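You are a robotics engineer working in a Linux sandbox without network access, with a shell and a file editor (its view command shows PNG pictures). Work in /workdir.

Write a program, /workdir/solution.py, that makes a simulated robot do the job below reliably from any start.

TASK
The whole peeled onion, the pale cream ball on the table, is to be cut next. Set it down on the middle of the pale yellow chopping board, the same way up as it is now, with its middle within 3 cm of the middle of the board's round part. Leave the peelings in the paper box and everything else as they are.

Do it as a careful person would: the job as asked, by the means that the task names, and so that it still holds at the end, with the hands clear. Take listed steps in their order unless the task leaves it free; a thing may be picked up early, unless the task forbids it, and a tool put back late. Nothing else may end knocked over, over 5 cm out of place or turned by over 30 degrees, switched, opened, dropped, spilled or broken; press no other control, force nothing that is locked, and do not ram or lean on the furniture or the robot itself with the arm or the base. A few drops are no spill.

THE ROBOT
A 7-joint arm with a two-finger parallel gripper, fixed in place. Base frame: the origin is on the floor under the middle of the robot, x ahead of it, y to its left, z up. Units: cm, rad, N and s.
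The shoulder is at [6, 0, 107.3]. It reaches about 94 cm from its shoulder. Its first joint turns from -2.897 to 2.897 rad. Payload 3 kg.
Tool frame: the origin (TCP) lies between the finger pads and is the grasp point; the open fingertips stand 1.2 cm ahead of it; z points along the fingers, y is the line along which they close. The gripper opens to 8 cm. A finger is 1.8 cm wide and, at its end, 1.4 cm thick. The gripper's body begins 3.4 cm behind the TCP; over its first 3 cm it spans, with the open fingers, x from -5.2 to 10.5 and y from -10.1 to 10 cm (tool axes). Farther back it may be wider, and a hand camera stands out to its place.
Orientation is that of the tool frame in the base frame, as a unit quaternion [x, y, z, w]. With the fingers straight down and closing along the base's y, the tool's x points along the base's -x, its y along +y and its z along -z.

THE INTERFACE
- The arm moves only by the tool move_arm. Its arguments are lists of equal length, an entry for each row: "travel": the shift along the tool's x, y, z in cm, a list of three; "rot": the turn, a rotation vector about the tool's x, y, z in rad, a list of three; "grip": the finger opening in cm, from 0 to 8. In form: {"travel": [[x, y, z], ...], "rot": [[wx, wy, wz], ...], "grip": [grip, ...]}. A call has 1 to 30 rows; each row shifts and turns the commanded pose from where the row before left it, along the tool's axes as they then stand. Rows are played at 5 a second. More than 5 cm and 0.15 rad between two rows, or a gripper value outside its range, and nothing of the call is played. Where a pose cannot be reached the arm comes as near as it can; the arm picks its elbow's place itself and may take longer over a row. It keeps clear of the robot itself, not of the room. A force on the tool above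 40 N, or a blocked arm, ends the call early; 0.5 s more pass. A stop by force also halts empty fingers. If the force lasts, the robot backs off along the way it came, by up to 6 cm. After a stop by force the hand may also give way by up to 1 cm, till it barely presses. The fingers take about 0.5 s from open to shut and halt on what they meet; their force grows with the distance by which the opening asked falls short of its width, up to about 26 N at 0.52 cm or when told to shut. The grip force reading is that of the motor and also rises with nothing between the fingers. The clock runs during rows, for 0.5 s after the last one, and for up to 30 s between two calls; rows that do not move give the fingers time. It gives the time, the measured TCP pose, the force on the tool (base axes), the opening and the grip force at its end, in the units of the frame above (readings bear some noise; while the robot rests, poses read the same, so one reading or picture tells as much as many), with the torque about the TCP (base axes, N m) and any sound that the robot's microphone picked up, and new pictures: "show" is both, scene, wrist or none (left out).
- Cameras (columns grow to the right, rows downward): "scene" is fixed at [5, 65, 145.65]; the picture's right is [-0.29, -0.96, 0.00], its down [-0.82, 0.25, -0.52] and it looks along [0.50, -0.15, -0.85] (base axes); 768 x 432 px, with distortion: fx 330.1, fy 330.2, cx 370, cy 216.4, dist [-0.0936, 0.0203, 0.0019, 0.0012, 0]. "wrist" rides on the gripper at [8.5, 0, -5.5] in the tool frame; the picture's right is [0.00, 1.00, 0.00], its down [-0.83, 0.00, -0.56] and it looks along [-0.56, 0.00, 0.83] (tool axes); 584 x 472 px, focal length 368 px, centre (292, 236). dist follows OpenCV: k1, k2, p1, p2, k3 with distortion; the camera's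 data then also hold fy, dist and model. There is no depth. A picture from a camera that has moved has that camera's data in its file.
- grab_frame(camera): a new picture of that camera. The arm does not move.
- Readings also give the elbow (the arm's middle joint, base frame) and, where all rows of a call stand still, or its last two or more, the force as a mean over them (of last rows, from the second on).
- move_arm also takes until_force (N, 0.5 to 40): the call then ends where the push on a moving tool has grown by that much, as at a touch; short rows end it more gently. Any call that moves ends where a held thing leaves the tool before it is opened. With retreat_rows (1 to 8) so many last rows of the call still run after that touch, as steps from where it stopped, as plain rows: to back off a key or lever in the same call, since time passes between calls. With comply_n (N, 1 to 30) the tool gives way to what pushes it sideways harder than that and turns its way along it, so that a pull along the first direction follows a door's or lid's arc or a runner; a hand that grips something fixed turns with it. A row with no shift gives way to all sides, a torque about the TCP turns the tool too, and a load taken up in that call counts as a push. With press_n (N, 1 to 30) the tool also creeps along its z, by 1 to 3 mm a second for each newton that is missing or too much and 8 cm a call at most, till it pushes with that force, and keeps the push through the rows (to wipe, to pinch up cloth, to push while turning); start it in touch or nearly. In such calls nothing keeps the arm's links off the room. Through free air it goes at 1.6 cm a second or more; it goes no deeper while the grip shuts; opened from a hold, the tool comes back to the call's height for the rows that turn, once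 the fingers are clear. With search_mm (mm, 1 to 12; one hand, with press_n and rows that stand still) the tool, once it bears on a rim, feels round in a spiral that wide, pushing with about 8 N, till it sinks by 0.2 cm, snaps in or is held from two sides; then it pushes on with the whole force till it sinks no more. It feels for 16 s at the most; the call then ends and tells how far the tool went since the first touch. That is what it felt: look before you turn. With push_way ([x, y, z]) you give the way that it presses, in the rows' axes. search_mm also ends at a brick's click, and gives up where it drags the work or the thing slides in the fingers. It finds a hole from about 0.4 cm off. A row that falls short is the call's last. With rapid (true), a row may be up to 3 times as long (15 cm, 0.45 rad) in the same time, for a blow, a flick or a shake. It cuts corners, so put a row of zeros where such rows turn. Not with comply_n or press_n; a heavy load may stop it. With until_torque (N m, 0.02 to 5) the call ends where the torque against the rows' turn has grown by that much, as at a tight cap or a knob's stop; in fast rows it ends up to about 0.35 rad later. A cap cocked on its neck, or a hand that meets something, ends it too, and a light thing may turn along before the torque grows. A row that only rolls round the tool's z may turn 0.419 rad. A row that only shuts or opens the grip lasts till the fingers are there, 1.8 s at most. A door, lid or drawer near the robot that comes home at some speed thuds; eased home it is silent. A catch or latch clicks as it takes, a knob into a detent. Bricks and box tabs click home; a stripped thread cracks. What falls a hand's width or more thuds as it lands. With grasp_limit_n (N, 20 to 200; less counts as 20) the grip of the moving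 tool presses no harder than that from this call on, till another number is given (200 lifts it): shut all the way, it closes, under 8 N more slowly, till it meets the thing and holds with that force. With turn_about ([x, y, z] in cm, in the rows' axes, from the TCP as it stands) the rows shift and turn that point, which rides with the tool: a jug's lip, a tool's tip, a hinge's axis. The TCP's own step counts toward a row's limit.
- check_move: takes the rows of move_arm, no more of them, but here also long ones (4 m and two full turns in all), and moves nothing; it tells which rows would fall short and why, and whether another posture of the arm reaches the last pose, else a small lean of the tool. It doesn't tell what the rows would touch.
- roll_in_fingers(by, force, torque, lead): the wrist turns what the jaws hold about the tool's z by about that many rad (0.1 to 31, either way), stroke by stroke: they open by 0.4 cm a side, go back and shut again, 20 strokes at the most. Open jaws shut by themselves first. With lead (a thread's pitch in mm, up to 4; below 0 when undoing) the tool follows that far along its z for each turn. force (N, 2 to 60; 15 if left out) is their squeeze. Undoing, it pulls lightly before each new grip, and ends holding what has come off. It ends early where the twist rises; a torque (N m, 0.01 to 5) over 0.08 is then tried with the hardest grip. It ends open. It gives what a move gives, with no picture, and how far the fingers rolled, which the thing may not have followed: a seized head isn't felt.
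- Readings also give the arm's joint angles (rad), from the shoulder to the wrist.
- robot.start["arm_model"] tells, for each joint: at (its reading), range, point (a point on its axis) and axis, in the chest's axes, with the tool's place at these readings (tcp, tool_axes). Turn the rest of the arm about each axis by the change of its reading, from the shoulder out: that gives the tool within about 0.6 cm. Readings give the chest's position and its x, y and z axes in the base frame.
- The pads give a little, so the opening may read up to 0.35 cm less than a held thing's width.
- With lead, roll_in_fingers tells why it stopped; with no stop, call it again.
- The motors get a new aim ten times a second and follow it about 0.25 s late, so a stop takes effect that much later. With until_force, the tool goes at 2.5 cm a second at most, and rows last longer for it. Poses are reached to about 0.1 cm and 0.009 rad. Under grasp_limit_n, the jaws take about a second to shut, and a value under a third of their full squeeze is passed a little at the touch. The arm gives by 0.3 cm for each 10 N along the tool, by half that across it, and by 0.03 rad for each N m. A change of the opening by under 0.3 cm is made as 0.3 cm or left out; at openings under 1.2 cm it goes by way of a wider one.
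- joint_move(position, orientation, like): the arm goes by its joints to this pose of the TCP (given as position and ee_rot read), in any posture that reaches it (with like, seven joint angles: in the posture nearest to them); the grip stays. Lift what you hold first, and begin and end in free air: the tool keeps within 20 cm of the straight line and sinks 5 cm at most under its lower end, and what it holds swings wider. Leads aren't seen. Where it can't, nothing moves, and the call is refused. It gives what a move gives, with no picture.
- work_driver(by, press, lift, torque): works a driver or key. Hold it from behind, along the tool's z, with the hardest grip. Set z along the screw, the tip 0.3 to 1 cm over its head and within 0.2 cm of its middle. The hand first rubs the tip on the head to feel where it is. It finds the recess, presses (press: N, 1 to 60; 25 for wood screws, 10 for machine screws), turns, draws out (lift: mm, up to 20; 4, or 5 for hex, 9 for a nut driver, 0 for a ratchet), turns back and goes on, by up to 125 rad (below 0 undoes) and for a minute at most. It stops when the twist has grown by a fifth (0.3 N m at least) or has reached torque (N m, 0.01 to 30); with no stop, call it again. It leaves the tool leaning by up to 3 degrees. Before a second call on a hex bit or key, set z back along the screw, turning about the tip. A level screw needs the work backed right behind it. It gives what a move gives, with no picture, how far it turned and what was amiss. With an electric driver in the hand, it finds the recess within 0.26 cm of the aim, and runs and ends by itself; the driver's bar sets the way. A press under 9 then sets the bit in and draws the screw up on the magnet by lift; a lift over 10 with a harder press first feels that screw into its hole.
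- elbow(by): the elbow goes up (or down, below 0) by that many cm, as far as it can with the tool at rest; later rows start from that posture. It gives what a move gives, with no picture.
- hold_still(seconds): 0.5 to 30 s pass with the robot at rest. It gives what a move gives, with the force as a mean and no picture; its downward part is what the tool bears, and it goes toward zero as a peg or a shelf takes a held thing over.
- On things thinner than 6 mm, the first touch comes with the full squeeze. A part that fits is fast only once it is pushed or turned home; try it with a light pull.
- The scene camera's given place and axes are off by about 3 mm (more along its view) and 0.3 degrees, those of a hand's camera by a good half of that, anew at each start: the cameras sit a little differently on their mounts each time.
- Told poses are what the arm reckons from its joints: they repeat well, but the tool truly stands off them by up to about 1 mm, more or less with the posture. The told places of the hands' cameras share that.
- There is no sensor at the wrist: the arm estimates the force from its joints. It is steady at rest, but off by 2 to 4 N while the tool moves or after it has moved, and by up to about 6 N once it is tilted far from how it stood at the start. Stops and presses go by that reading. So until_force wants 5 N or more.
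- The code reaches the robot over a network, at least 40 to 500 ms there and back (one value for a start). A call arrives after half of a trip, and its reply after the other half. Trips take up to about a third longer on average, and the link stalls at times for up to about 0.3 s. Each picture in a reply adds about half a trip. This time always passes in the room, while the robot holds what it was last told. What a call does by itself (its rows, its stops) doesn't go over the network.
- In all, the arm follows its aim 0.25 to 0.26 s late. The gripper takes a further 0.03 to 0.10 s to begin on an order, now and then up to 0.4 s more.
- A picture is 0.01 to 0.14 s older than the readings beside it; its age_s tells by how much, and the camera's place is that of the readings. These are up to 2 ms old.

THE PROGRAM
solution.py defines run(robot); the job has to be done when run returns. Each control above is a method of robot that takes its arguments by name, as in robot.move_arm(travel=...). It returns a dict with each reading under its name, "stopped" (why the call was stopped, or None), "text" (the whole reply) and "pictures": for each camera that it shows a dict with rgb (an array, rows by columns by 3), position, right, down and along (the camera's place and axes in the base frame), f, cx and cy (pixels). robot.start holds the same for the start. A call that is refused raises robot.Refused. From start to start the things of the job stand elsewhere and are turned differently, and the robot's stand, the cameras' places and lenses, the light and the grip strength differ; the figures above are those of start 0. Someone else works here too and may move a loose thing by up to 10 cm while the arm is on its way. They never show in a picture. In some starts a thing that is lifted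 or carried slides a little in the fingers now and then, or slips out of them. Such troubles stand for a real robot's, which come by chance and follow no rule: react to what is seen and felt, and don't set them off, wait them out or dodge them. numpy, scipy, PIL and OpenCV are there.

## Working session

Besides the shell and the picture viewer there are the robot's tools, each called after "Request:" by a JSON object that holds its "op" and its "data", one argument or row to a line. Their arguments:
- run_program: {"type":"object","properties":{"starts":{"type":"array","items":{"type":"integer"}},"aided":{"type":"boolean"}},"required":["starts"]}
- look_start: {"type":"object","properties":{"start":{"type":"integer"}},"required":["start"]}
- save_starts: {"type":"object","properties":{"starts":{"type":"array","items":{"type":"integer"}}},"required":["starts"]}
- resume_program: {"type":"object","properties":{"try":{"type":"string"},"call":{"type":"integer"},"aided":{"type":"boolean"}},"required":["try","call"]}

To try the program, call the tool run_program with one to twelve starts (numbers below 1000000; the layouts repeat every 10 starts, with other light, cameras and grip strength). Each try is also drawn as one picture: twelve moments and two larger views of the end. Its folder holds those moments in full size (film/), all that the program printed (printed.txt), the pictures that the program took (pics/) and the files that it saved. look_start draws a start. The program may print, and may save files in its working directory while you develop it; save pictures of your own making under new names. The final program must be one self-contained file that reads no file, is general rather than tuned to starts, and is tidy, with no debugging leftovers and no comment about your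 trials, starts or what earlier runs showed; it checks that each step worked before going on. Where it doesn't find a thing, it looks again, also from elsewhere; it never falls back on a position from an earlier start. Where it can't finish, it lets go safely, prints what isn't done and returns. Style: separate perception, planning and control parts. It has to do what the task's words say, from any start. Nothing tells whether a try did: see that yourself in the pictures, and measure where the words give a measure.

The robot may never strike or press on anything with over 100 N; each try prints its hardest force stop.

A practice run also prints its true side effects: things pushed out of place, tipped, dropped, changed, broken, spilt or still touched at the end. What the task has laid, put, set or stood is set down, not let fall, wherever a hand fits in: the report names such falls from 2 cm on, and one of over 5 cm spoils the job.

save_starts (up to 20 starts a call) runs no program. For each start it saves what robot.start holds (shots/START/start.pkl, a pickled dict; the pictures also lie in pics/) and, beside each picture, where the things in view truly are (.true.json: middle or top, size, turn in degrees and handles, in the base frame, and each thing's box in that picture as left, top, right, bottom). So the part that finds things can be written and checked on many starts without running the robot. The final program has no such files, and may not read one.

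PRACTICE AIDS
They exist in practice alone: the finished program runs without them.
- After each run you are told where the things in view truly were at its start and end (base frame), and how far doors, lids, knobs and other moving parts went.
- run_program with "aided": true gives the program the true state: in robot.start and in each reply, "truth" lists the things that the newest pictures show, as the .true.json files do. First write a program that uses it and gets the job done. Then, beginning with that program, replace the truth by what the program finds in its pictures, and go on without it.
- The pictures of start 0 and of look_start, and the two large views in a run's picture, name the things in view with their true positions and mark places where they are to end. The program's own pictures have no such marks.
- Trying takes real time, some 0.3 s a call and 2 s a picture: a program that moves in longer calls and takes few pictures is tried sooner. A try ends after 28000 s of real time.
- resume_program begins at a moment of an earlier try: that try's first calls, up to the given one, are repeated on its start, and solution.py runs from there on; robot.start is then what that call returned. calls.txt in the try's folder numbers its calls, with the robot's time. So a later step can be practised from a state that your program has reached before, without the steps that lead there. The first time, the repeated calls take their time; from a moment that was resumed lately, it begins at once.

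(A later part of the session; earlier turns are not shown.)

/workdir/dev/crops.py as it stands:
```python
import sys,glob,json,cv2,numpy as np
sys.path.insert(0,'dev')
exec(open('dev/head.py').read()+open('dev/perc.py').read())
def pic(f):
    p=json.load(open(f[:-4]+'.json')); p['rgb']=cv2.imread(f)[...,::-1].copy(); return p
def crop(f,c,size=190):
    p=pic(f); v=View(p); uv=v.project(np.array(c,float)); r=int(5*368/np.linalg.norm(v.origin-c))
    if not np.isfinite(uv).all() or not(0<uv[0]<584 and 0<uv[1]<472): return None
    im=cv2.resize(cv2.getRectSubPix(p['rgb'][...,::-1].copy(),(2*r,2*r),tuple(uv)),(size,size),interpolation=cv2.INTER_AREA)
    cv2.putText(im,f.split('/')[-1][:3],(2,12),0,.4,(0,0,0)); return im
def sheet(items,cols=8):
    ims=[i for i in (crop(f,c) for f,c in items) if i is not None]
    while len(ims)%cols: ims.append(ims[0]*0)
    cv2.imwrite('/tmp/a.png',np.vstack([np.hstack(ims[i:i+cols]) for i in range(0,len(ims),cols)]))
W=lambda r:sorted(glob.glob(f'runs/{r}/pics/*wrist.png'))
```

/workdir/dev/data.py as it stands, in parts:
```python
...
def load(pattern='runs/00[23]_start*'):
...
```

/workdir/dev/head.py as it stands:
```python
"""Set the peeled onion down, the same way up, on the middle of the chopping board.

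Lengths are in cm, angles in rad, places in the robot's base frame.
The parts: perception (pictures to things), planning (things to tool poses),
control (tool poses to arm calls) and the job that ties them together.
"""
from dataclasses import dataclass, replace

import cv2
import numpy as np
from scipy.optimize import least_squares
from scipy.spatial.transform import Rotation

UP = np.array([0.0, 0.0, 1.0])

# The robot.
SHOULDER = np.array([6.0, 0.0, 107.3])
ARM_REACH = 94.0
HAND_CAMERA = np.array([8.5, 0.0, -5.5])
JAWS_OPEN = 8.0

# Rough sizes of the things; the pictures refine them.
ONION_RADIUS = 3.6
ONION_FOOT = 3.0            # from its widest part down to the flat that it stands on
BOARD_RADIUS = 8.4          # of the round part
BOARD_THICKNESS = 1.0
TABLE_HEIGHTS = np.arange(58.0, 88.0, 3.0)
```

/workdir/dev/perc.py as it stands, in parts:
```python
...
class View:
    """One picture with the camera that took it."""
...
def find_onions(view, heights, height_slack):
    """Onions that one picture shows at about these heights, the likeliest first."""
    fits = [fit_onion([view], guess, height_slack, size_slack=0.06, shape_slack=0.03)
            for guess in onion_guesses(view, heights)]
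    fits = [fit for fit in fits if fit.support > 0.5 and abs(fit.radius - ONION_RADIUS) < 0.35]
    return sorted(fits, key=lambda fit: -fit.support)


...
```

```bash
cd /workdir; cut -c1-330 runs/005_start21/trace.txt | head -120
```

```text
  move 20 5.5 [33.33, 67.6, 90.1] h1.92 t0.30 [-2.4, 1.7, 1.0] 7.99 0.1  [([35.9, 61.0, 74.9], -152.0, 0), ([16.4, 70.0, 73.0], -135.0, None)]
  move 6 7.7 [37.18, 57.29, 87.31] h1.92 t0.30 [-1.1, 1.7, 1.4] 7.99 0.0  [([35.9, 61.0, 74.9], -152.0, 0), ([16.4, 70.0, 73.0], -135.0, None)]
measure_onion [35.98 60.99 74.66] r3.65 w7.07 ax44 sup1.00
  move 10 11.3 [17.34, 68.51, 94.88] h2.22 t0.30 [-1.3, 2.3, 1.0] 7.99 0.0  [([35.9, 61.0, 74.9], -152.0, 0), ([16.4, 70.0, 73.0], -135.0, None)]
locate_board Board(centre=array([16.98, 69.49, 72.66]), radius=np.float64(8.65), seen=np.float64(0.9859665729475922))
  move 16 15.3 [35.98, 61.03, 80.69] h0.77 t0.00 [-1.1, 3.2, 1.3] 7.99 0.0  [([27.1, 60.5, 74.9], -157.0, 0), ([16.4, 70.0, 73.0], -135.0, None)]
follow_onion [36.09 60.21 74.66] r3.65 w7.07 ax44 sup0.22 rel [ 0.11 -0.82 -6.03] side 0.21
  move 4 16.9 [36.01, 61.01, 83.63] h0.77 t0.00 [0.0, 2.8, 0.1] 7.99 0.0  [([27.1, 60.5, 74.9], -157.0, 0), ([16.4, 70.0, 73.0], -135.0, None)]
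let_go 
  move 20 21.6 [30.04, 63.76, 89.93] h2.71 t0.30 [-1.1, 2.2, 1.9] 7.99 0.1  [([27.1, 60.5, 74.9], -157.0, 0), ([16.4, 70.0, 73.0], -135.0, None)]
  move 5 23.5 [21.23, 62.51, 90.66] h2.83 t0.30 [-1.0, 1.3, 0.1] 7.99 0.1  [([27.1, 60.5, 74.9], -157.0, 0), ([16.4, 70.0, 73.0], -135.0, None)]
  move 6 25.8 [31.84, 59.11, 87.87] h2.83 t0.30 [-0.7, 2.9, 1.3] 7.99 0.1  [([27.1, 60.5, 74.9], -157.0, 0), ([16.4, 70.0, 73.0], -135.0, None)]
measure_onion [27.15 60.56 74.65] r3.67 w7.10 ax36 sup1.00
  move 8 28.2 [18.1, 69.32, 94.98] h3.02 t0.29 [-0.8, 1.4, 1.0] 7.99 0.1  [([27.1, 60.5, 74.9], -157.0, 0), ([16.4, 70.0, 73.0], -135.0, None)]
locate_board Board(centre=array([16.98, 69.49, 72.66]), radius=np.float64(8.65), seen=np.float64(0.9891937461646253))
  move 23 33.6 [27.16, 60.5, 80.79] h0.63 t0.00 [-1.7, 1.8, 1.7] 7.99 0.1  [([27.1, 60.5, 74.9], -157.0, 0), ([16.4, 70.0, 73.0], -135.0, None)]
follow_onion [27.3  60.52 74.65] r3.64 w7.06 ax35 sup0.72 rel [ 0.14  0.02 -6.14] side 0.21
  move 3 35.0 [27.29, 60.5, 80.83] h0.63 t0.00 [-1.0, 2.0, 0.9] 7.99 0.2  [([27.1, 60.5, 74.9], -157.0, 0), ([16.4, 70.0, 73.0], -135.0, None)]
follow_onion [27.24 60.5  74.65] r3.63 w7.04 ax36 sup0.72 rel [-0.05 -0.   -6.18] side 0.21
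  move 13 38.4 [27.16, 60.47, 74.64] h0.62 t0.00 [0.4, 1.8, 3.3] 7.99 0.0  [([27.1, 60.5, 74.9], -157.0, 0), ([16.4, 70.0, 73.0], -135.0, None)]
follow_onion [27.31 60.56 74.65] r3.68 w7.13 ax36 sup0.58 rel [0.15 0.09 0.01] side 0.21
  move 3 40.0 [27.16, 60.45, 74.64] h0.62 t0.00 [1.1, 1.8, 3.2] 6.89 34.2  [([27.1, 60.4, 74.9], -157.0, 0), ([16.4, 70.0, 73.0], -135.0, None)]
follow_onion [27.36 60.48 74.82] r3.67 w7.10 ax36 sup0.62 rel [0.2  0.03 0.18] side 0.21
  move 5 41.8 [27.14, 60.42, 77.1] h0.62 t0.00 [-0.3, 2.8, -2.1] 6.89 33.7  [([27.1, 60.4, 77.3], -157.0, 0), ([16.4, 70.0, 73.0], -135.0, None)]
follow_onion [27.39 60.47 77.33] r3.67 w7.10 ax36 sup0.73 rel [0.25 0.05 0.23] side 0.21
  move 9 44.4 [22.1, 65.03, 77.09] h0.62 t0.00 [4.3, 1.3, 4.3] 6.61 31.7  [([21.4, 64.5, 75.0], -154.0, 4), ([13.2, 72.9, 73.0], -135.0, None)]
follow_onion [21.78 65.09 79.05] r3.67 w7.10 ax36 sup0.42 rel [-0.32  0.06  1.96] side 0.21
  move 9 47.0 [16.95, 69.46, 77.03] h0.62 t0.01 [2.0, -0.3, 4.4] 6.54 30.3  [([16.2, 68.8, 74.9], -154.0, 0), ([8.1, 77.5, 73.0], -136.0, None)]
follow_onion [16.31 69.36 76.65] r3.66 w7.10 ax36 sup0.41 rel [-0.64 -0.1  -0.38] side 0.21
board_is_below (False, Board(centre=array([ 8.48, 77.99, 72.66]), radius=np.float64(8.65), seen=np.float64(0.49488133928329703)))
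  move 9 50.1 [12.76, 73.65, 77.06] h0.62 t0.01 [2.8, 0.2, 5.3] 6.54 29.4  [([12.0, 73.1, 74.9], -155.0, 1), ([4.2, 81.9, 73.0], -136.0, None)]
follow_onion [12.14 73.5  76.57] r3.66 w7.10 ax36 sup0.37 rel [-0.62 -0.15 -0.49] side 0.21
  move 9 52.7 [8.46, 77.98, 77.07] h0.62 t0.00 [4.6, -1.0, 4.3] 6.54 29.5  [([7.7, 77.4, 74.9], -154.0, 1), ([0.8, 86.9, 73.0], -134.0, None)]
follow_onion [ 7.81 77.86 76.65] r3.66 w7.09 ax36 sup0.41 rel [-0.65 -0.12 -0.42] side 0.21
board_is_below (False, Board(centre=array([ 0.98, 87.49, 72.66]), radius=np.float64(8.65), seen=np.float64(0.5584644576427159)))
  move 9 54.9 [6.75, 80.03, 77.09] h0.62 t0.00 [2.6, 0.3, 2.3] 6.54 30.1  [([6.0, 79.4, 74.9], -155.0, 1)]
  move 6 55.9 [6.57, 80.11, 77.08] h0.62 t0.00 [2.3, 0.7, 1.0] 6.54 29.0  [([5.8, 79.5, 74.9], -155.0, 1)]
  move 30 62.5 [26.88, 60.87, 77.08] h0.62 t0.01 [-1.2, 2.7, 6.0] 6.54 29.3  [([26.1, 60.3, 74.9], -154.0, 1)]
  move 1 63.4 [27.08, 60.65, 77.09] h0.62 t0.01 [-2.1, 4.1, 5.5] 6.54 29.4  [([26.3, 60.1, 74.9], -154.0, 1)]
  move 8 64.4 [27.11, 60.57, 77.09] h0.62 t0.00 [-1.0, 0.0, 4.7] 6.54 29.3 stopped in row 2: the force on the tool changed by as much as was aske [([26.3, 60.0, 74.9], -154.0, 1)]
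  move 3 66.0 [27.15, 60.68, 77.1] h0.62 t0.00 [-0.3, 1.9, 1.4] 7.99 0.1  [([26.3, 60.1, 74.9], -154.0, 0)]
  move 7 68.0 [27.14, 60.66, 83.62] h0.62 t0.00 [0.5, 2.6, -0.6] 7.99 0.0  [([26.3, 60.1, 74.9], -154.0, 0)]
let_go 
  move 28 74.2 [21.37, 57.44, 89.89] h3.64 t0.30 [-0.9, 1.1, -0.6] 7.99 0.0  [([26.3, 60.1, 74.9], -154.0, 0)]
  move 7 76.7 [10.9, 64.72, 90.84] h3.83 t0.30 [-1.2, 1.9, 1.2] 7.99 0.1  [([26.3, 60.1, 74.9], -154.0, 0)]
  move 6 78.9 [20.67, 56.96, 89.88] h3.65 t0.30 [-0.6, 3.1, 2.4] 7.99 0.1  [([26.3, 60.1, 74.9], -154.0, 0)]
measure_onion None
  move 3 81.0 [20.37, 57.46, 90.41] h3.65 t0.30 [0.2, 1.6, 1.1] 7.99 0.0  [([26.3, 60.1, 74.9], -154.0, 0), ([-0.6, 89.5, 73.0], -134.0, None)]
  move 6 83.2 [10.01, 64.58, 91.35] h3.83 t0.30 [-0.8, 2.2, -0.3] 7.99 0.1  [([26.3, 60.1, 74.9], -154.0, 0), ([-0.6, 89.5, 73.0], -134.0, None)]
  move 7 85.7 [20.88, 56.84, 89.55] h3.65 t0.30 [-1.0, 0.4, -0.1] 7.99 0.1  [([26.3, 60.1, 74.9], -154.0, 0), ([-0.6, 89.5, 73.0], -134.0, None)]
measure_onion None
  move 14 89.8 [4.95, 30.57, 90.08] h3.91 t0.30 [-0.7, 3.1, 0.8] 7.99 0.1  [([26.3, 60.1, 74.9], -154.0, 0), ([-0.6, 89.5, 73.0], -134.0, None)]
  move 5 90.5 [4.93, 30.49, 90.1] h3.91 t0.30 [0.3, 2.9, -0.1] 7.99 0.0  [([26.3, 60.1, 74.9], -154.0, 0), ([-0.6, 89.5, 73.0], -134.0, None)]
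let_go 
  move 21 95.5 [24.06, 66.41, 89.8] h2.04 t0.30 [0.2, 2.3, 2.2] 7.99 0.1  [([26.3, 60.1, 74.9], -154.0, 0), ([-0.6, 89.5, 73.0], -134.0, None)]
  move 6 97.7 [29.08, 56.58, 87.08] h2.03 t0.30 [0.6, 2.7, 2.4] 7.99 0.1  [([26.3, 60.1, 74.9], -154.0, 0), ([-0.6, 89.5, 73.0], -134.0, None)]
measure_onion [26.41 60.05 74.71] r3.66 w7.06 ax39 sup1.00
  move 22 103.0 [2.12, 81.94, 94.92] h4.03 t0.30 [1.1, 2.6, 1.0] 7.99 0.1  [([26.3, 60.1, 74.9], -154.0, 0), ([-0.6, 89.5, 73.0], -134.0, None)]
locate_board Board(centre=array([-0.27, 88.99, 72.66]), radius=np.float64(8.65), seen=np.float64(0.8713216391810293))
  move 30 109.8 [26.49, 57.78, 80.98] h0.68 t0.35 [0.3, 2.3, 1.6] 7.99 0.0  [([26.3, 60.1, 74.9], -154.0, 0), ([-0.6, 89.5, 73.0], -134.0, None)]
follow_onion [26.23 59.9  74.71] r3.65 w7.06 ax40 sup0.67 rel [-0.26  2.12 -6.27] side 0.21
  move 3 111.2 [26.58, 57.74, 80.97] h0.69 t0.35 [-0.2, 1.7, 0.6] 7.99 0.1  [([26.3, 60.1, 74.9], -154.0, 0), ([-0.6, 89.5, 73.0], -134.0, None)]
follow_onion [26.25 59.93 74.71] r3.65 w7.06 ax40 sup0.68 rel [-0.33  2.19 -6.26] side 0.21
  move 13 114.6 [26.45, 59.81, 75.16] h0.69 t0.35 [0.7, 3.0, -0.6] 7.99 0.1  [([26.3, 60.1, 74.9], -154.0, 0), ([-0.6, 89.5, 73.0], -134.0, None)]
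follow_onion [26.44 60.17 74.71] r3.67 w7.09 ax39 sup0.59 rel [-0.01  0.36 -0.45] side 0.21
  move 3 116.2 [26.45, 59.82, 75.21] h0.69 t0.35 [-0.7, 3.3, 0.8] 6.93 34.3  [([26.4, 59.9, 74.9], -154.0, 0), ([-0.6, 89.5, 73.0], -134.0, None)]
follow_onion [26.55 59.98 74.95] r3.66 w7.06 ax40 sup0.63 rel [ 0.1   0.16 -0.26] side 0.21
  move 5 118.0 [26.47, 59.81, 77.52] h0.69 t0.35 [1.1, 1.7, -2.7] 6.93 34.1  [([26.4, 59.9, 77.2], -154.0, 0), ([-0.6, 89.5, 73.0], -134.0, None)]
follow_onion [26.57 59.96 77.24] r3.66 w7.06 ax39 sup0.63 rel [ 0.1   0.15 -0.28] side 0.21
  move 12 121.2 [19.82, 67.09, 77.53] h0.69 t0.35 [0.6, 0.5, -0.9] 6.93 33.9  [([19.8, 67.2, 77.2], -154.0, 0), ([-0.6, 89.5, 73.0], -134.0, None)]
follow_onion [19.9  67.24 77.27] r3.66 w7.06 ax39 sup0.62 rel [ 0.08  0.15 -0.26] side 0.21
  move 12 124.4 [13.04, 74.27, 77.65] h0.69 t0.35 [0.5, 2.6, -0.9] 6.93 34.1  [([13.0, 74.4, 77.3], -154.0, 0), ([-0.6, 89.5, 73.0], -134.0, None)]
follow_onion [13.16 74.43 77.34] r3.66 w7.06 ax39 sup0.60 rel [ 0.12  0.16 -0.31] side 0.21
  move 12 127.6 [6.37, 81.56, 77.5] h0.69 t0.35 [2.5, 2.4, -3.0] 6.93 34.2  [([6.4, 81.6, 77.1], -154.0, 0), ([-0.6, 89.5, 73.0], -134.0, None)]
follow_onion [ 6.48 81.66 77.34] r3.66 w7.06 ax39 sup0.65 rel [ 0.11  0.1  -0.16] side 0.21
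  move 12 130.0 [2.45, 85.81, 77.51] h0.69 t0.35 [1.1, 1.7, -2.9] 6.93 33.9  [([2.4, 85.9, 77.2], -154.0, 0), ([-0.6, 89.5, 73.0], -134.0, None)]
  move 6 131.0 [2.11, 85.85, 77.6] h0.69 t0.35 [2.1, 2.7, -2.0] 6.93 34.5  [([2.1, 85.9, 77.2], -154.0, 0), ([-0.6, 89.5, 73.0], -134.0, None)]
  move 30 137.6 [21.75, 64.9, 77.45] h0.69 t0.35 [1.1, 3.2, -2.6] 6.9 33.5  [([21.7, 65.0, 77.1], -152.0, 1), ([-0.6, 89.5, 73.0], -134.0, None)]
  move 8 139.8 [26.45, 59.85, 77.41] h0.69 t0.35 [0.9, 3.7, -1.2] 6.9 33.9  [([26.4, 59.9, 77.0], -152.0, 1), ([-0.6, 89.5, 73.0], -134.0, None)]
  move 9 141.8 [26.47, 59.88, 75.27] h0.69 t0.35 [0.9, 2.1, -1.6] 6.9 34.0 stopped in row 7: the force on the tool changed by as much as was aske [([26.4, 59.9, 74.9], -151.0, 1), ([-0.6, 89.5, 73.0], -134.0, None)]
  move 3 143.0 [26.47, 59.88, 75.28] h0.69 t0.35 [0.3, 1.9, 0.3] 7.99 0.2  [([26.5, 60.0, 74.9], -151.0, 0), ([-0.6, 89.5, 73.0], -134.0, None)]
  move 8 145.2 [26.62, 57.0, 83.16] h0.69 t0.35 [0.7, 3.0, -0.7] 7.99 0.1  [([26.5, 60.0, 74.9], -151.0, 0), ([-0.6, 89.5, 73.0], -134.0, None)]
let_go 
  move 23 150.4 [20.32, 61.81, 89.96] h2.85 t0.30 [1.2, 1.5, 0.6] 7.99 0.1  [([26.5, 60.0, 74.9], -151.0, 0), ([-0.6, 89.5, 73.0], -134.0, None)]
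  move 7 152.8 [8.91, 68.82, 91.09] h3.03 t0.30 [0.4, 2.2, -0.3] 7.99 0.0  [([26.5, 60.0, 74.9], -151.0, 0), ([-0.6, 89.5, 73.0], -134.0, None)]
  move 6 155.1 [0.15, 74.08, 92.58] h3.16 t0.30 [0.0, 1.9, 2.9] 7.99 0.0  [([26.5, 60.0, 74.9], -151.0, 0), ([-0.6, 89.5, 73.0], -134.0, None)]
measure_onion None
  move 10 158.6 [20.07, 62.41, 90.46] h2.86 t0.30 [-0.6, 2.3, 2.4] 7.99 0.0  [([26.5, 60.0, 74.9], -151.0, 0), ([-0.6, 89.5, 73.0], -134.0, None)]
  move 6 160.8 [30.55, 59.15, 87.72] h2.85 t0.30 [0.3, 2.3, 0.7] 7.99 0.1  [([26.5, 60.0, 74.9], -151.0, 0), ([-0.6, 89.5, 73.0], -134.0, None)]
measure_onion [26.53 59.94 74.72] r3.65 w7.06 ax43 sup1.00
  move 14 164.5 [1.0, 82.19, 94.65] h4.04 t0.30 [1.4, 3.1, 1.1] 7.99 0.1  [([26.5, 60.0, 74.9], -151.0, 0), ([-0.6, 89.5, 73.0], -134.0, None)]
locate_board Board(centre=array([-0.27, 88.99, 72.66]), radius=np.float64(8.65), seen=np.float64(0.8641394449477038))
  move 30 171.3 [26.5, 57.51, 80.87] h0.75 t0.35 [0.5, 3.1, -0.8] 7.99 0.1  [([26.5, 60.0, 74.9], -151.0, 0), ([-0.6, 89.5, 73.0], -134.0, None)]
follow_onion [26.29 59.7  74.72] r3.64 w7.04 ax44 sup0.65 rel [-0.21  2.19 -6.15] side 0.21
  move 3 172.7 [26.71, 57.66, 80.88] h0.76 t0.35 [-0.8, 2.2, 0.3] 7.99 0.1  [([26.5, 60.0, 74.9], -151.0, 0), ([-0.6, 89.5, 73.0], -134.0, None)]
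follow_onion [26.3  59.74 74.72] r3.64 w7.04 ax44 sup0.64 rel [-0.41  2.08 -6.16] side 0.21
  move 12 175.9 [26.56, 59.74, 75.29] h0.75 t0.35 [1.2, 2.0, 0.1] 7.99 0.2  [([26.5, 60.0, 74.9], -151.0, 0), ([-0.6, 89.5, 73.0], -134.0, None)]
follow_onion [26.57 60.09 74.72] r3.66 w7.09 ax43 sup0.62 rel [ 0.01  0.35 -0.57] side 0.21
  move 3 177.5 [26.57, 59.74, 75.29] h0.75 t0.35 [1.3, 2.6, 0.0] 6.96 34.2  [([26.6, 59.9, 74.9], -151.0, 0), ([-0.6, 89.5, 73.0], -134.0, None)]
follow_onion [26.68 59.95 74.92] r3.65 w7.06 ax43 sup0.60 rel [ 0.11  0.21 -0.37] side 0.21
  move 5 179.3 [26.5, 59.72, 77.59] h0.75 t0.35 [0.8, 2.7, -2.2] 6.96 33.8  [([26.5, 59.9, 77.2], -151.0, 0), ([-0.6, 89.5, 73.0], -134.0, None)]
follow_onion [26.59 59.93 77.27] r3.65 w7.06 ax43 sup0.63 rel [ 0.09  0.21 -0.32] side 0.21
  move 12 183.0 [19.99, 67.04, 77.93] h0.75 t0.35 [2.8, -0.4, 4.4] 5.94 3.4  [([19.8, 67.8, 74.9], -154.0, 0), ([-0.6, 89.5, 73.0], -134.0, None)]
  move 3 185.2 [19.98, 67.04, 77.96] h0.75 t0.35 [2.3, 2.5, -0.4] 7.99 0.0  [([19.5, 68.3, 74.9], -155.0, 0), ([-0.6, 89.5, 73.0], -134.0, None)]
  move 6 187.0 [20.06, 65.15, 83.01] h0.75 t0.35 [1.6, 0.9, -0.3] 7.99 0.1  [([19.5, 68.3, 74.9], -155.0, 0), ([-0.6, 89.5, 73.0], -134.0, None)]
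let_go 
  move 28 193.3 [14.71, 63.44, 89.97] h3.77 t0.30 [-0.6, 1.8, -0.2] 7.99 0.1  [([19.5, 68.3, 74.9], -155.0, 0), ([-0.6, 89.5, 73.0], -134.0, None)]
  move 6 195.5 [23.62, 69.93, 87.08] h3.77 t0.30 [0.8, 2.2, 2.7] 7.99 0.0  [([19.5, 68.3, 74.9], -155.0, 0), ([-0.6, 89.5, 73.0], -134.0, None)]
measure_onion [19.52 68.29 74.68] r3.65 w7.08 ax36 sup1.00
  move 11 198.7 [0.89, 81.81, 94.86] h4.04 t0.30 [0.2, 2.7, -0.8] 7.99 0.1  [([19.5, 68.3, 74.9], -155.0, 0), ([-0.6, 89.5, 73.0], -134.0, None)]
locate_board Board(centre=array([-0.27, 88.99, 72.66]), radius=np.float64(8.65), seen=np.float64(0.861059084586399))
  move 14 202.3 [19.62, 66.12, 80.83] h3.77 t0.36 [1.0, 2.4, -0.7] 7.99 0.0  [([19.5, 68.3, 74.9], -155.0, 0), ([-0.6, 89.5, 73.0], -134.0, None)]
follow_onion [19.43 68.27 74.68] r3.69 w7.13 ax36 sup1.00 rel [-0.19  2.15 -6.15] side 0.21
  move 3 203.7 [19.73, 65.98, 80.92] h3.76 t0.34 [1.6, 2.0, 0.6] 7.99 0.1  [([19.5, 68.3, 74.9], -155.0, 0), ([-0.6, 89.5, 73.0], -134.0, None)]
follow_onion [19.4  68.25 74.68] r3.69 w7.13 ax36 sup0.99 rel [-0.33  2.27 -6.24] side 0.21
  move 13 207.1 [19.53, 68.11, 75.34] h3.77 t0.35 [1.4, 1.8, 0.9] 7.99 0.1  [([19.5, 68.3, 74.9], -155.0, 0), ([-0.6, 89.5, 73.0], -134.0, None)]
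follow_onion [19.49 68.28 74.68] r3.65 w7.07 ax37 sup1.00 rel [-0.04  0.17 -0.66] side 0.21
  move 3 208.7 [19.53, 68.1, 75.37] h3.77 t0.35 [2.0, 2.0, 1.0] 6.92 34.2  [([19.5, 68.3, 74.9], -155.0, 0), ([-0.6, 89.5, 73.0], -134.0, None)]
follow_onion [19.54 68.21 74.66] r3.65 w7.07 ax37 sup1.00 rel [ 0.01  0.11 -0.71] side 0.21
  move 5 210.5 [19.52, 68.18, 77.79] h3.77 t0.35 [1.5, 1.9, -1.2] 6.92 33.9  [([19.5, 68.3, 77.3], -155.0, 0), ([-0.6, 89.5, 73.0], -134.0, None)]
```

View /workdir/runs/005_start21/film.png

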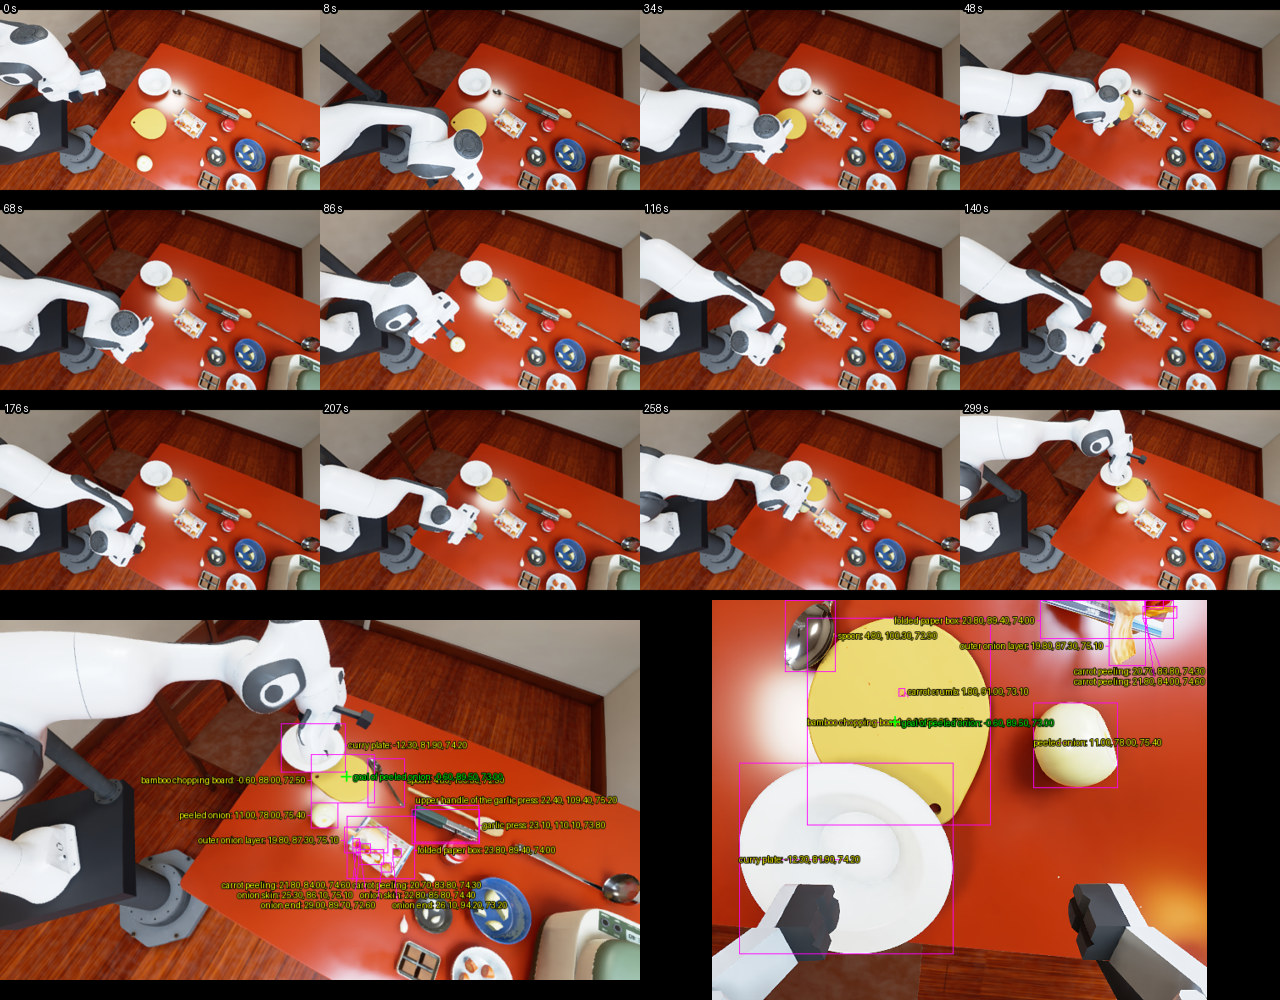

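```bash
cd /workdir; cut -c1-260 runs/005_start21/trace.txt | sed -n '121,200p' | sed 's/, (\[-0.6, 89.5, 73.0\], -134.0, None)//' | grep -v "t0.30" | cut -c1-220; ls runs/005_start21/pics/*wrist.png | tail -22; cat runs/005_start21/calls.txt | sed -n '20,30p' | cut -c1-200
```

```text
follow_onion [19.49 68.3  77.04] r3.65 w7.07 ax37 sup1.00 rel [-0.03  0.12 -0.75] side 0.21
  move 12 213.7 [12.98, 74.99, 77.71] h3.77 t0.36 [1.6, 2.2, -1.9] 6.92 33.7  [([13.0, 75.2, 77.2], -155.0, 0)]
follow_onion [12.98 75.1  76.98] r3.65 w7.07 ax37 sup1.00 rel [ 0.    0.11 -0.73] side 0.21
  move 12 216.9 [6.44, 81.87, 77.74] h3.77 t0.35 [2.3, 1.3, -2.4] 6.92 34.1  [([6.4, 82.0, 77.2], -155.0, 0)]
follow_onion [ 6.37 81.97 77.03] r3.65 w7.07 ax37 sup1.00 rel [-0.07  0.1  -0.71] side 0.21
  move 12 219.5 [2.27, 85.96, 77.71] h3.77 t0.35 [1.4, 2.6, -4.5] 6.92 34.5  [([2.2, 86.1, 77.2], -155.0, 0)]
  move 6 220.5 [2.08, 86.02, 77.78] h3.77 t0.35 [0.8, 2.6, -0.8] 6.92 33.7  [([2.0, 86.1, 77.3], -155.0, 0)]
  move 28 226.7 [19.64, 68.05, 77.77] h3.77 t0.35 [0.1, 1.2, -2.7] 6.92 34.2  [([19.6, 68.2, 77.2], -155.0, 0)]
  move 10 228.8 [19.69, 68.12, 75.39] h3.77 t0.35 [2.1, 0.9, 1.2] 6.92 34.2 stopped in row 8: the force on the tool changed by as much as was aske [([19.7, 68.3, 74.9], -155.0, 0)]
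  move 3 230.3 [19.69, 68.12, 75.39] h3.77 t0.35 [1.6, 1.4, 0.8] 7.99 0.1  [([19.7, 68.3, 74.9], -155.0, 0)]
  move 8 232.5 [19.83, 65.23, 83.17] h3.77 t0.35 [0.6, 3.0, -0.9] 7.99 0.1  [([19.7, 68.3, 74.9], -155.0, 0)]
let_go 
measure_onion [19.73 68.25 74.65] r3.66 w7.08 ax39 sup1.00
locate_board Board(centre=array([-0.27, 88.99, 72.66]), radius=np.float64(8.65), seen=np.float64(0.863258443330037))
  move 14 245.2 [19.96, 66.0, 80.87] h3.82 t0.35 [1.1, 0.8, 0.6] 7.99 0.1  [([19.7, 68.3, 74.9], -155.0, 0)]
follow_onion [19.58 68.19 74.65] r3.69 w7.13 ax39 sup0.94 rel [-0.38  2.19 -6.22] side 0.21
  move 3 246.6 [19.8, 66.07, 80.9] h3.82 t0.35 [0.8, 1.8, 0.5] 7.99 0.2  [([19.7, 68.3, 74.9], -155.0, 0)]
follow_onion [19.56 68.17 74.65] r3.70 w7.15 ax39 sup0.90 rel [-0.24  2.1  -6.25] side 0.21
  move 13 250.0 [19.76, 68.01, 75.3] h3.82 t0.35 [1.3, 1.5, -0.5] 7.99 0.0  [([19.7, 68.3, 74.9], -155.0, 0)]
follow_onion [19.65 68.22 74.65] r3.66 w7.08 ax40 sup0.98 rel [-0.11  0.21 -0.65] side 0.21
  move 3 251.6 [19.74, 68.02, 75.34] h3.82 t0.35 [0.8, 3.1, 0.5] 6.96 34.5  [([19.7, 68.2, 74.9], -155.0, 0)]
follow_onion [19.73 68.15 74.68] r3.66 w7.07 ax40 sup1.00 rel [-0.01  0.13 -0.66] side 0.21
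  move 5 253.4 [19.8, 68.07, 77.74] h3.82 t0.35 [0.9, 2.3, -2.3] 6.96 34.2  [([19.8, 68.2, 77.3], -155.0, 0)]
follow_onion [19.79 68.16 77.08] r3.66 w7.07 ax40 sup1.00 rel [-0.01  0.09 -0.66] side 0.21
  move 12 256.6 [13.05, 74.89, 77.73] h3.82 t0.35 [1.7, 2.2, -2.2] 6.96 33.7  [([13.0, 75.0, 77.2], -155.0, 0)]
follow_onion [13.05 74.99 77.06] r3.66 w7.07 ax40 sup0.98 rel [-0.    0.1  -0.67] side 0.21
  move 12 258.2 [10.48, 77.57, 77.77] h3.82 t0.35 [0.5, 1.3, -0.2] 5.89 0.1 stopped in row 5: the held thing left the tool; the commanded pose is  [([10.3, 78.6, 75.3], -154.0, 41)]
  move 3 259.6 [10.47, 77.55, 77.78] h3.82 t0.35 [0.1, 1.9, -0.1] 7.99 0.0  [([10.3, 78.6, 75.3], -154.0, 41)]
  move 6 261.4 [10.54, 75.53, 83.29] h3.82 t0.35 [1.2, 2.2, 0.9] 7.99 0.2  [([10.3, 78.6, 75.3], -154.0, 41)]
let_go 
  move 6 265.2 [13.62, 81.1, 87.01] h3.92 t0.29 [-0.3, 1.1, -1.1] 7.99 0.1  [([10.3, 78.6, 75.3], -154.0, 41)]
measure_onion [10.34 78.54 75.11] r3.63 w6.93 ax10 sup1.00
locate_board Board(centre=array([-0.27, 88.99, 72.66]), radius=np.float64(8.65), seen=np.float64(0.8630724635035368))
  move 10 270.2 [10.58, 76.3, 81.24] h3.31 t0.36 [0.3, 2.3, -0.2] 7.99 0.1  [([10.3, 78.6, 75.3], -154.0, 41)]
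follow_onion [10.17 78.59 75.11] r3.64 w6.95 ax11 sup0.75 rel [-0.41  2.29 -6.13] side 0.21
  move 3 271.6 [10.42, 76.36, 81.4] h3.31 t0.35 [1.7, 1.1, -1.0] 7.99 0.1  [([10.3, 78.6, 75.3], -154.0, 41)]
follow_onion [10.18 78.61 75.11] r3.64 w6.94 ax11 sup0.75 rel [-0.24  2.25 -6.29] side 0.21
  move 13 275.1 [10.38, 78.44, 75.67] h3.31 t0.35 [0.4, 1.3, -0.7] 7.99 0.1  [([10.3, 78.6, 75.3], -154.0, 41)]
follow_onion [10.22 78.73 75.11] r3.64 w6.95 ax10 sup0.86 rel [-0.16  0.29 -0.56] side 0.21
  move 3 276.7 [10.37, 78.47, 75.66] h3.31 t0.36 [0.3, 2.0, 1.5] 6.66 33.4  [([10.3, 78.5, 75.3], -154.0, 42)]
follow_onion [10.22 78.59 75.16] r3.63 w6.93 ax11 sup0.89 rel [-0.15  0.12 -0.5 ] side 0.21
  move 4 278.3 [10.36, 78.41, 77.61] h3.31 t0.35 [1.0, 3.7, -1.6] 6.66 32.9  [([10.3, 78.5, 77.2], -154.0, 42)]
follow_onion [10.25 78.51 77.16] r3.63 w6.93 ax11 sup0.85 rel [-0.11  0.1  -0.45] side 0.21
  move 10 281.1 [5.1, 83.78, 77.59] h3.31 t0.35 [0.1, 1.6, -2.4] 6.62 31.4  [([5.1, 84.0, 77.0], -155.0, 45)]
follow_onion [ 5.03 84.   76.74] r3.63 w6.92 ax11 sup0.90 rel [-0.07  0.22 -0.85] side 0.21
  move 10 283.4 [2.49, 86.1, 77.8] h3.31 t0.36 [0.2, 1.4, -2.4] 6.62 31.6  [([2.5, 86.3, 77.2], -155.0, 45)]
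  move 6 284.4 [2.25, 86.04, 77.86] h3.31 t0.36 [0.9, 1.7, -3.3] 6.62 31.2  [([2.3, 86.2, 77.3], -155.0, 45)]
  move 14 286.3 [6.09, 82.47, 77.9] h3.31 t0.36 [0.4, 3.0, -0.4] 5.73 1.4 stopped in row 7: the held thing left the tool; the commanded pose is  [([6.4, 83.4, 76.4], -160.0, 59)]
  move 3 287.7 [6.1, 82.46, 77.9] h3.31 t0.36 [0.2, 3.2, -1.8] 7.99 0.1  [([11.1, 78.5, 75.5], -110.0, 62)]
  move 6 289.6 [6.21, 80.45, 83.35] h3.31 t0.36 [2.5, 1.3, 0.2] 7.99 0.0  [([11.0, 78.0, 75.4], -110.0, 61)]
let_go 
  move 6 296.7 [14.43, 80.79, 86.84] h3.90 t0.29 [0.1, 2.1, 3.5] 7.99 0.0  [([11.0, 78.0, 75.4], -110.0, 61)]
measure_onion [11.03 77.9  75.23] r3.58 w6.61 ax-86 sup1.00
locate_board Board(centre=array([-0.27, 88.99, 72.66]), radius=np.float64(8.65), seen=np.float64(0.862670516454407))
runs/005_start21/pics/174_wrist.png
runs/005_start21/pics/176_wrist.png
runs/005_start21/pics/178_wrist.png
runs/005_start21/pics/181_wrist.png
runs/005_start21/pics/183_wrist.png
runs/005_start21/pics/185_wrist.png
runs/005_start21/pics/187_wrist.png
runs/005_start21/pics/189_wrist.png
runs/005_start21/pics/191_wrist.png
runs/005_start21/pics/197_wrist.png
runs/005_start21/pics/199_wrist.png
runs/005_start21/pics/201_wrist.png
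runs/005_start21/pics/203_wrist.png
runs/005_start21/pics/205_wrist.png
runs/005_start21/pics/208_wrist.png
runs/005_start21/pics/210_wrist.png
runs/005_start21/pics/212_wrist.png
runs/005_start21/pics/214_wrist.png
runs/005_start21/pics/222_wrist.png
runs/005_start21/pics/224_wrist.png
runs/005_start21/pics/226_wrist.png
runs/005_start21/pics/228_wrist.png
20 28.3 s grab_frame
21 33.6 s move_arm
22 33.7 s grab_frame
23 35.0 s move_arm
24 35.1 s grab_frame
25 38.4 s move_arm
26 38.5 s grab_frame
27 40.0 s move_arm
28 40.1 s grab_frame
29 41.8 s move_arm
30 41.9 s grab_frame
```

```bash
cd /workdir; cat > /tmp/s.py <<'E'
exec(open('dev/crops.py').read())
R='runs/005_start21/pics/%03d_wrist.png'
it=[(R%i,[19.7,68.3,74.9]) for i in (174,176,178,181,183,185,187,189)]+[(R%i,[10.3,78.6,75.3]) for i in (197,199,201,203,205,208,210,212)]+[(R%i,[11,78,75.4]) for i in (222,224,226,228)]
ims=[i for i in (crop(f,c,250) for f,c in it) if i is not None]
while len(ims)%5: ims.append(ims[0]*0)
cv2.imwrite('/tmp/a.png',np.vstack([np.hstack(ims[i:i+5]) for i in range(0,len(ims),5)]))
E
python3 /tmp/s.py; cat shots/0/pics/000_scene.true.json | python3 -c "
import json,sys
for t in json.load(sys.stdin)['things']:
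    if 'onion' in t['name'] and 'peeled' in t['name'] or 'crumb' in t['name'] or 'board' in t['name']: print(t)"
```

```text
{'name': 'peeled onion', 'centre': [37.9, 55.2, 74.9], 'size': [7.5, 7.1, 5.7], 'yaw': 151.0, 'tilt': 0, 'foot_top_z': [72.0, 77.7], 'box': [352, 232, 383, 263]}
{'name': 'bamboo chopping board', 'top': [23.5, 70.0, 73.0], 'size': [12.4, 12.4], 'yaw': -135.0}
```

View /tmp/a.png

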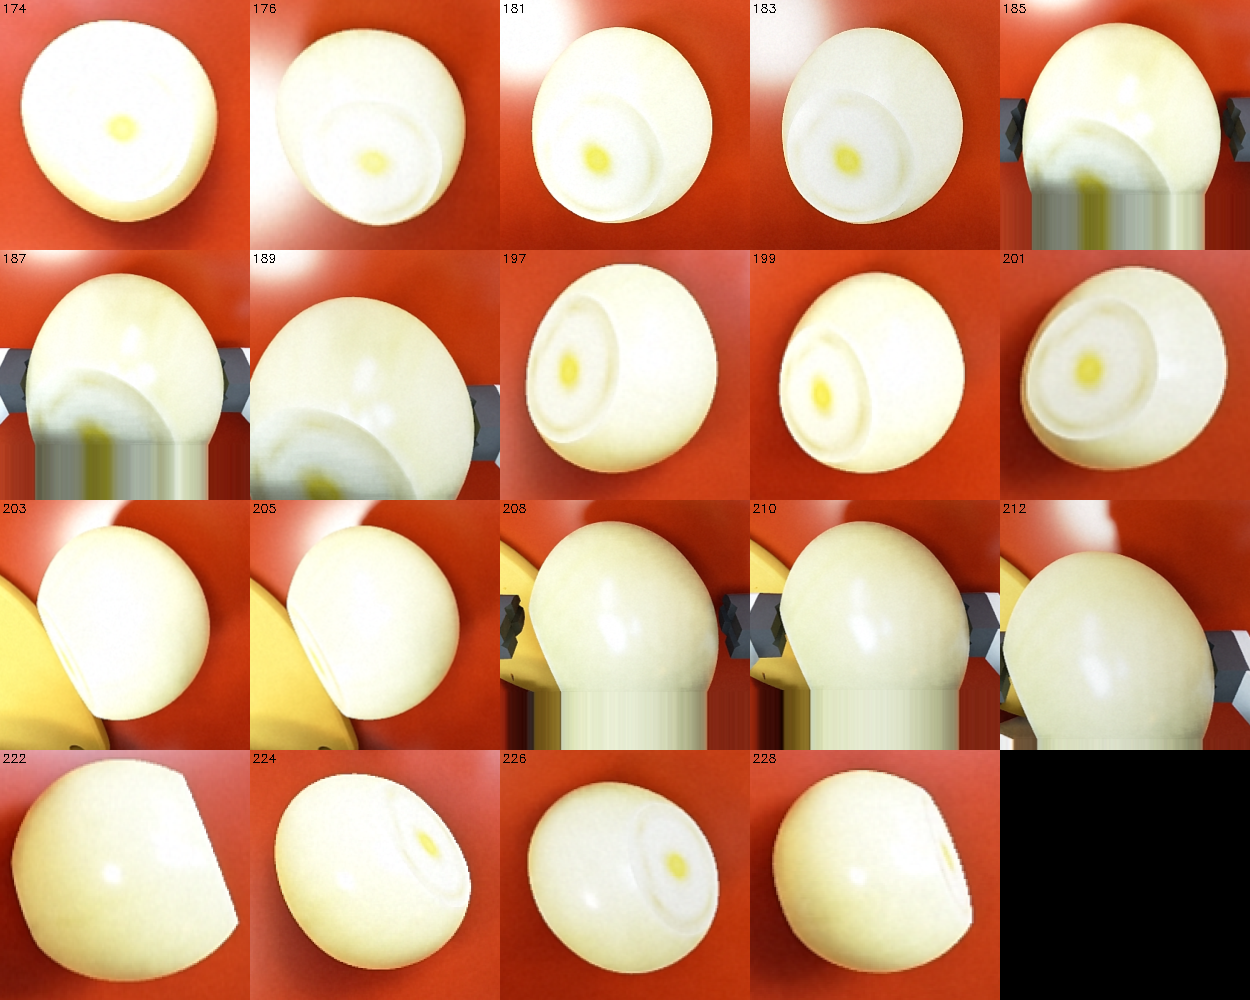

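```bash
cd /workdir; grep -n -E " (74|76|78|81|83)\.[0-9] s" runs/005_start21/calls.txt; ls runs/005_start21/pics | sed -n '24,40p' | tr '\n' ' '; python3 - <<'E'
import pickle
s=pickle.load(open('shots/0/start.pkl','rb'))
for j in s['arm_model']['joints'] if 'joints' in s['arm_model'] else []: print(j)
print({k:v for k,v in s['arm_model'].items() if k!='joints'})
E
cat dev/mont.py; ls runs/005_start21/pics/*.png | sed -n '18,30p' | tr '\n' ' '
```

```text
50:50 74.2 s move_arm
51:51 74.4 s grab_frame
52:52 76.7 s move_arm
53:53 76.8 s grab_frame
54:54 78.9 s move_arm
57:57 81.0 s move_arm
58:58 81.1 s grab_frame
59:59 83.2 s move_arm
60:60 83.3 s grab_frame
021_wrist.png 024_wrist.json 024_wrist.png 027_wrist.json 027_wrist.png 029_wrist.json 029_wrist.png 031_wrist.json 031_wrist.png 034_wrist.json 034_wrist.png 036_wrist.json 036_wrist.png 038_wrist.json 038_wrist.png 041_wrist.json 041_wrist.png {'at': [0.37245, -0.05393, 0.00105, 2.36824, 0.0014, 0.82886, 0.37385], 'range': [[-2.86234, 2.86234], [-1.72788, 1.72788], [-2.86234, 2.86234], [0.10472, 3.03687], [-2.86234, 2.86234], [-0.57596, 3.12414], [-3.64774, 2.07694]], 'point': [[6.0, 0.0, 0.0], [6.0, 0.0, 0.0], [4.41, -0.62, 31.55], [12.08, 2.39, 32.0], [43.6, 14.73, 12.08], [43.6, 14.73, 12.08], [51.78, 17.94, 1.36]], 'axis': [[0.0, 0.0, 1.0], [-0.3638, 0.9315, 0.0], [-0.0502, -0.0196, 0.9985], [-0.3648, 0.9311, -0.0001], [0.6853, 0.2685, -0.6769], [-0.3639, 0.9314, 0.001], [-0.0019, 0.0004, -1.0]], 'slides': [False, False, False, False, False, False, False], 'tcp': [51.76, 17.94, -8.64], 'tool_axes': [[-1.0, 0.0014, 0.0019], [0.0014, 1.0, 0.0003], [-0.0019, 0.0004, -1.0]]}
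import sys,glob,cv2,numpy as np
def mont(files,out,cols=4,w=438):
    ims=[]
    for f in files:
        im=cv2.imread(f) if isinstance(f,str) else f
        h=int(w*472/584)
        s=min(w/im.shape[1],h/im.shape[0])
        im=cv2.resize(im,None,fx=s,fy=s,interpolation=cv2.INTER_AREA)
        c=np.zeros((h,w,3),np.uint8); c[:min(h,im.shape[0]),:min(w,im.shape[1])]=im[:h,:w]
        if isinstance(f,str): cv2.putText(c,f.split('/')[-3][-10:]+' '+f.split('/')[-1][:9],(4,14),0,0.5,(0,255,0),1)
        ims.append(c)
    while len(ims)%cols: ims.append(ims[0]*0)
    cv2.imwrite(out,np.vstack([np.hstack(ims[i:i+cols]) for i in range(0,len(ims),cols)]))
if __name__=='__main__':
    mont(sys.argv[2:],sys.argv[1])
runs/005_start21/pics/036_wrist.png runs/005_start21/pics/038_wrist.png runs/005_start21/pics/041_wrist.png runs/005_start21/pics/042_wrist.png runs/005_start21/pics/043_scene.png runs/005_start21/pics/045_wrist.png runs/005_start21/pics/048_wrist.png runs/005_start21/pics/049_wrist.png runs/005_start21/pics/050_scene.png runs/005_start21/pics/062_wrist.png runs/005_start21/pics/064_wrist.png runs/005_start21/pics/066_wrist.png runs/005_start21/pics/067_scene.png 
```

```bash
cd /workdir; P=runs/005_start21/pics; python3 dev/mont.py /tmp/a.png $P/062_wrist.png $P/064_wrist.png $P/066_wrist.png $P/067_scene.png $P/034_wrist.png $P/036_wrist.png $P/038_wrist.png $P/041_wrist.png; cat > /tmp/s.py <<'E'
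exec(open('dev/crops.py').read())
np.set_printoptions(precision=2,suppress=True)
for n in ('062_wrist','064_wrist','066_wrist','067_scene'):
    v=View(pic('runs/005_start21/pics/%s.png'%n))
    print(n,v.origin,[(o.centre,round(o.radius,2),round(o.support,2)) for o in find_onions(v,75.7+np.array([-2.5,0,2.5]),2.0)])
E
python3 /tmp/s.py
```

```text
062_wrist [27.26 60.44 97.68] [(array([26.27, 60.2 , 75.1 ]), np.float64(3.6), np.float64(1.0)), (array([16.29, 68.48, 76.36]), np.float64(3.58), np.float64(0.92)), (array([15.02, 31.83, 72.49]), np.float64(3.58), np.float64(0.52))]
064_wrist [15.98 68.78 98.65] [(array([26.22, 60.2 , 74.68]), np.float64(3.59), np.float64(1.0)), (array([ 5.37, 76.62, 74.26]), np.float64(3.58), np.float64(0.86)), (array([ 4.73, 75.72, 74.19]), np.float64(3.59), np.float64(0.67)), (array([-18.7 ,  68.84,  71.22]), np.float64(3.56), np.float64(0.58))]
066_wrist [26.51 59.99 97.72] [(array([26.24, 60.2 , 75.07]), np.float64(3.6), np.float64(1.0)), (array([14.98, 68.78, 74.93]), np.float64(3.59), np.float64(0.9)), (array([-7.79, 66.59, 70.7 ]), np.float64(3.56), np.float64(0.55)), (array([14.46, 31.15, 72.32]), np.float64(3.57), np.float64(0.55))]
067_scene [ 40.    65.   145.65] [(array([26.04, 60.57, 74.92]), np.float64(3.62), np.float64(1.0)), (array([ 5.84, 29.3 , 74.65]), np.float64(3.56), np.float64(0.72)), (array([21.66, 87.31, 80.49]), np.float64(3.62), np.float64(0.68)), (array([ 2.1 , 34.28, 71.23]), np.float64(3.54), np.float64(0.64))]
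```

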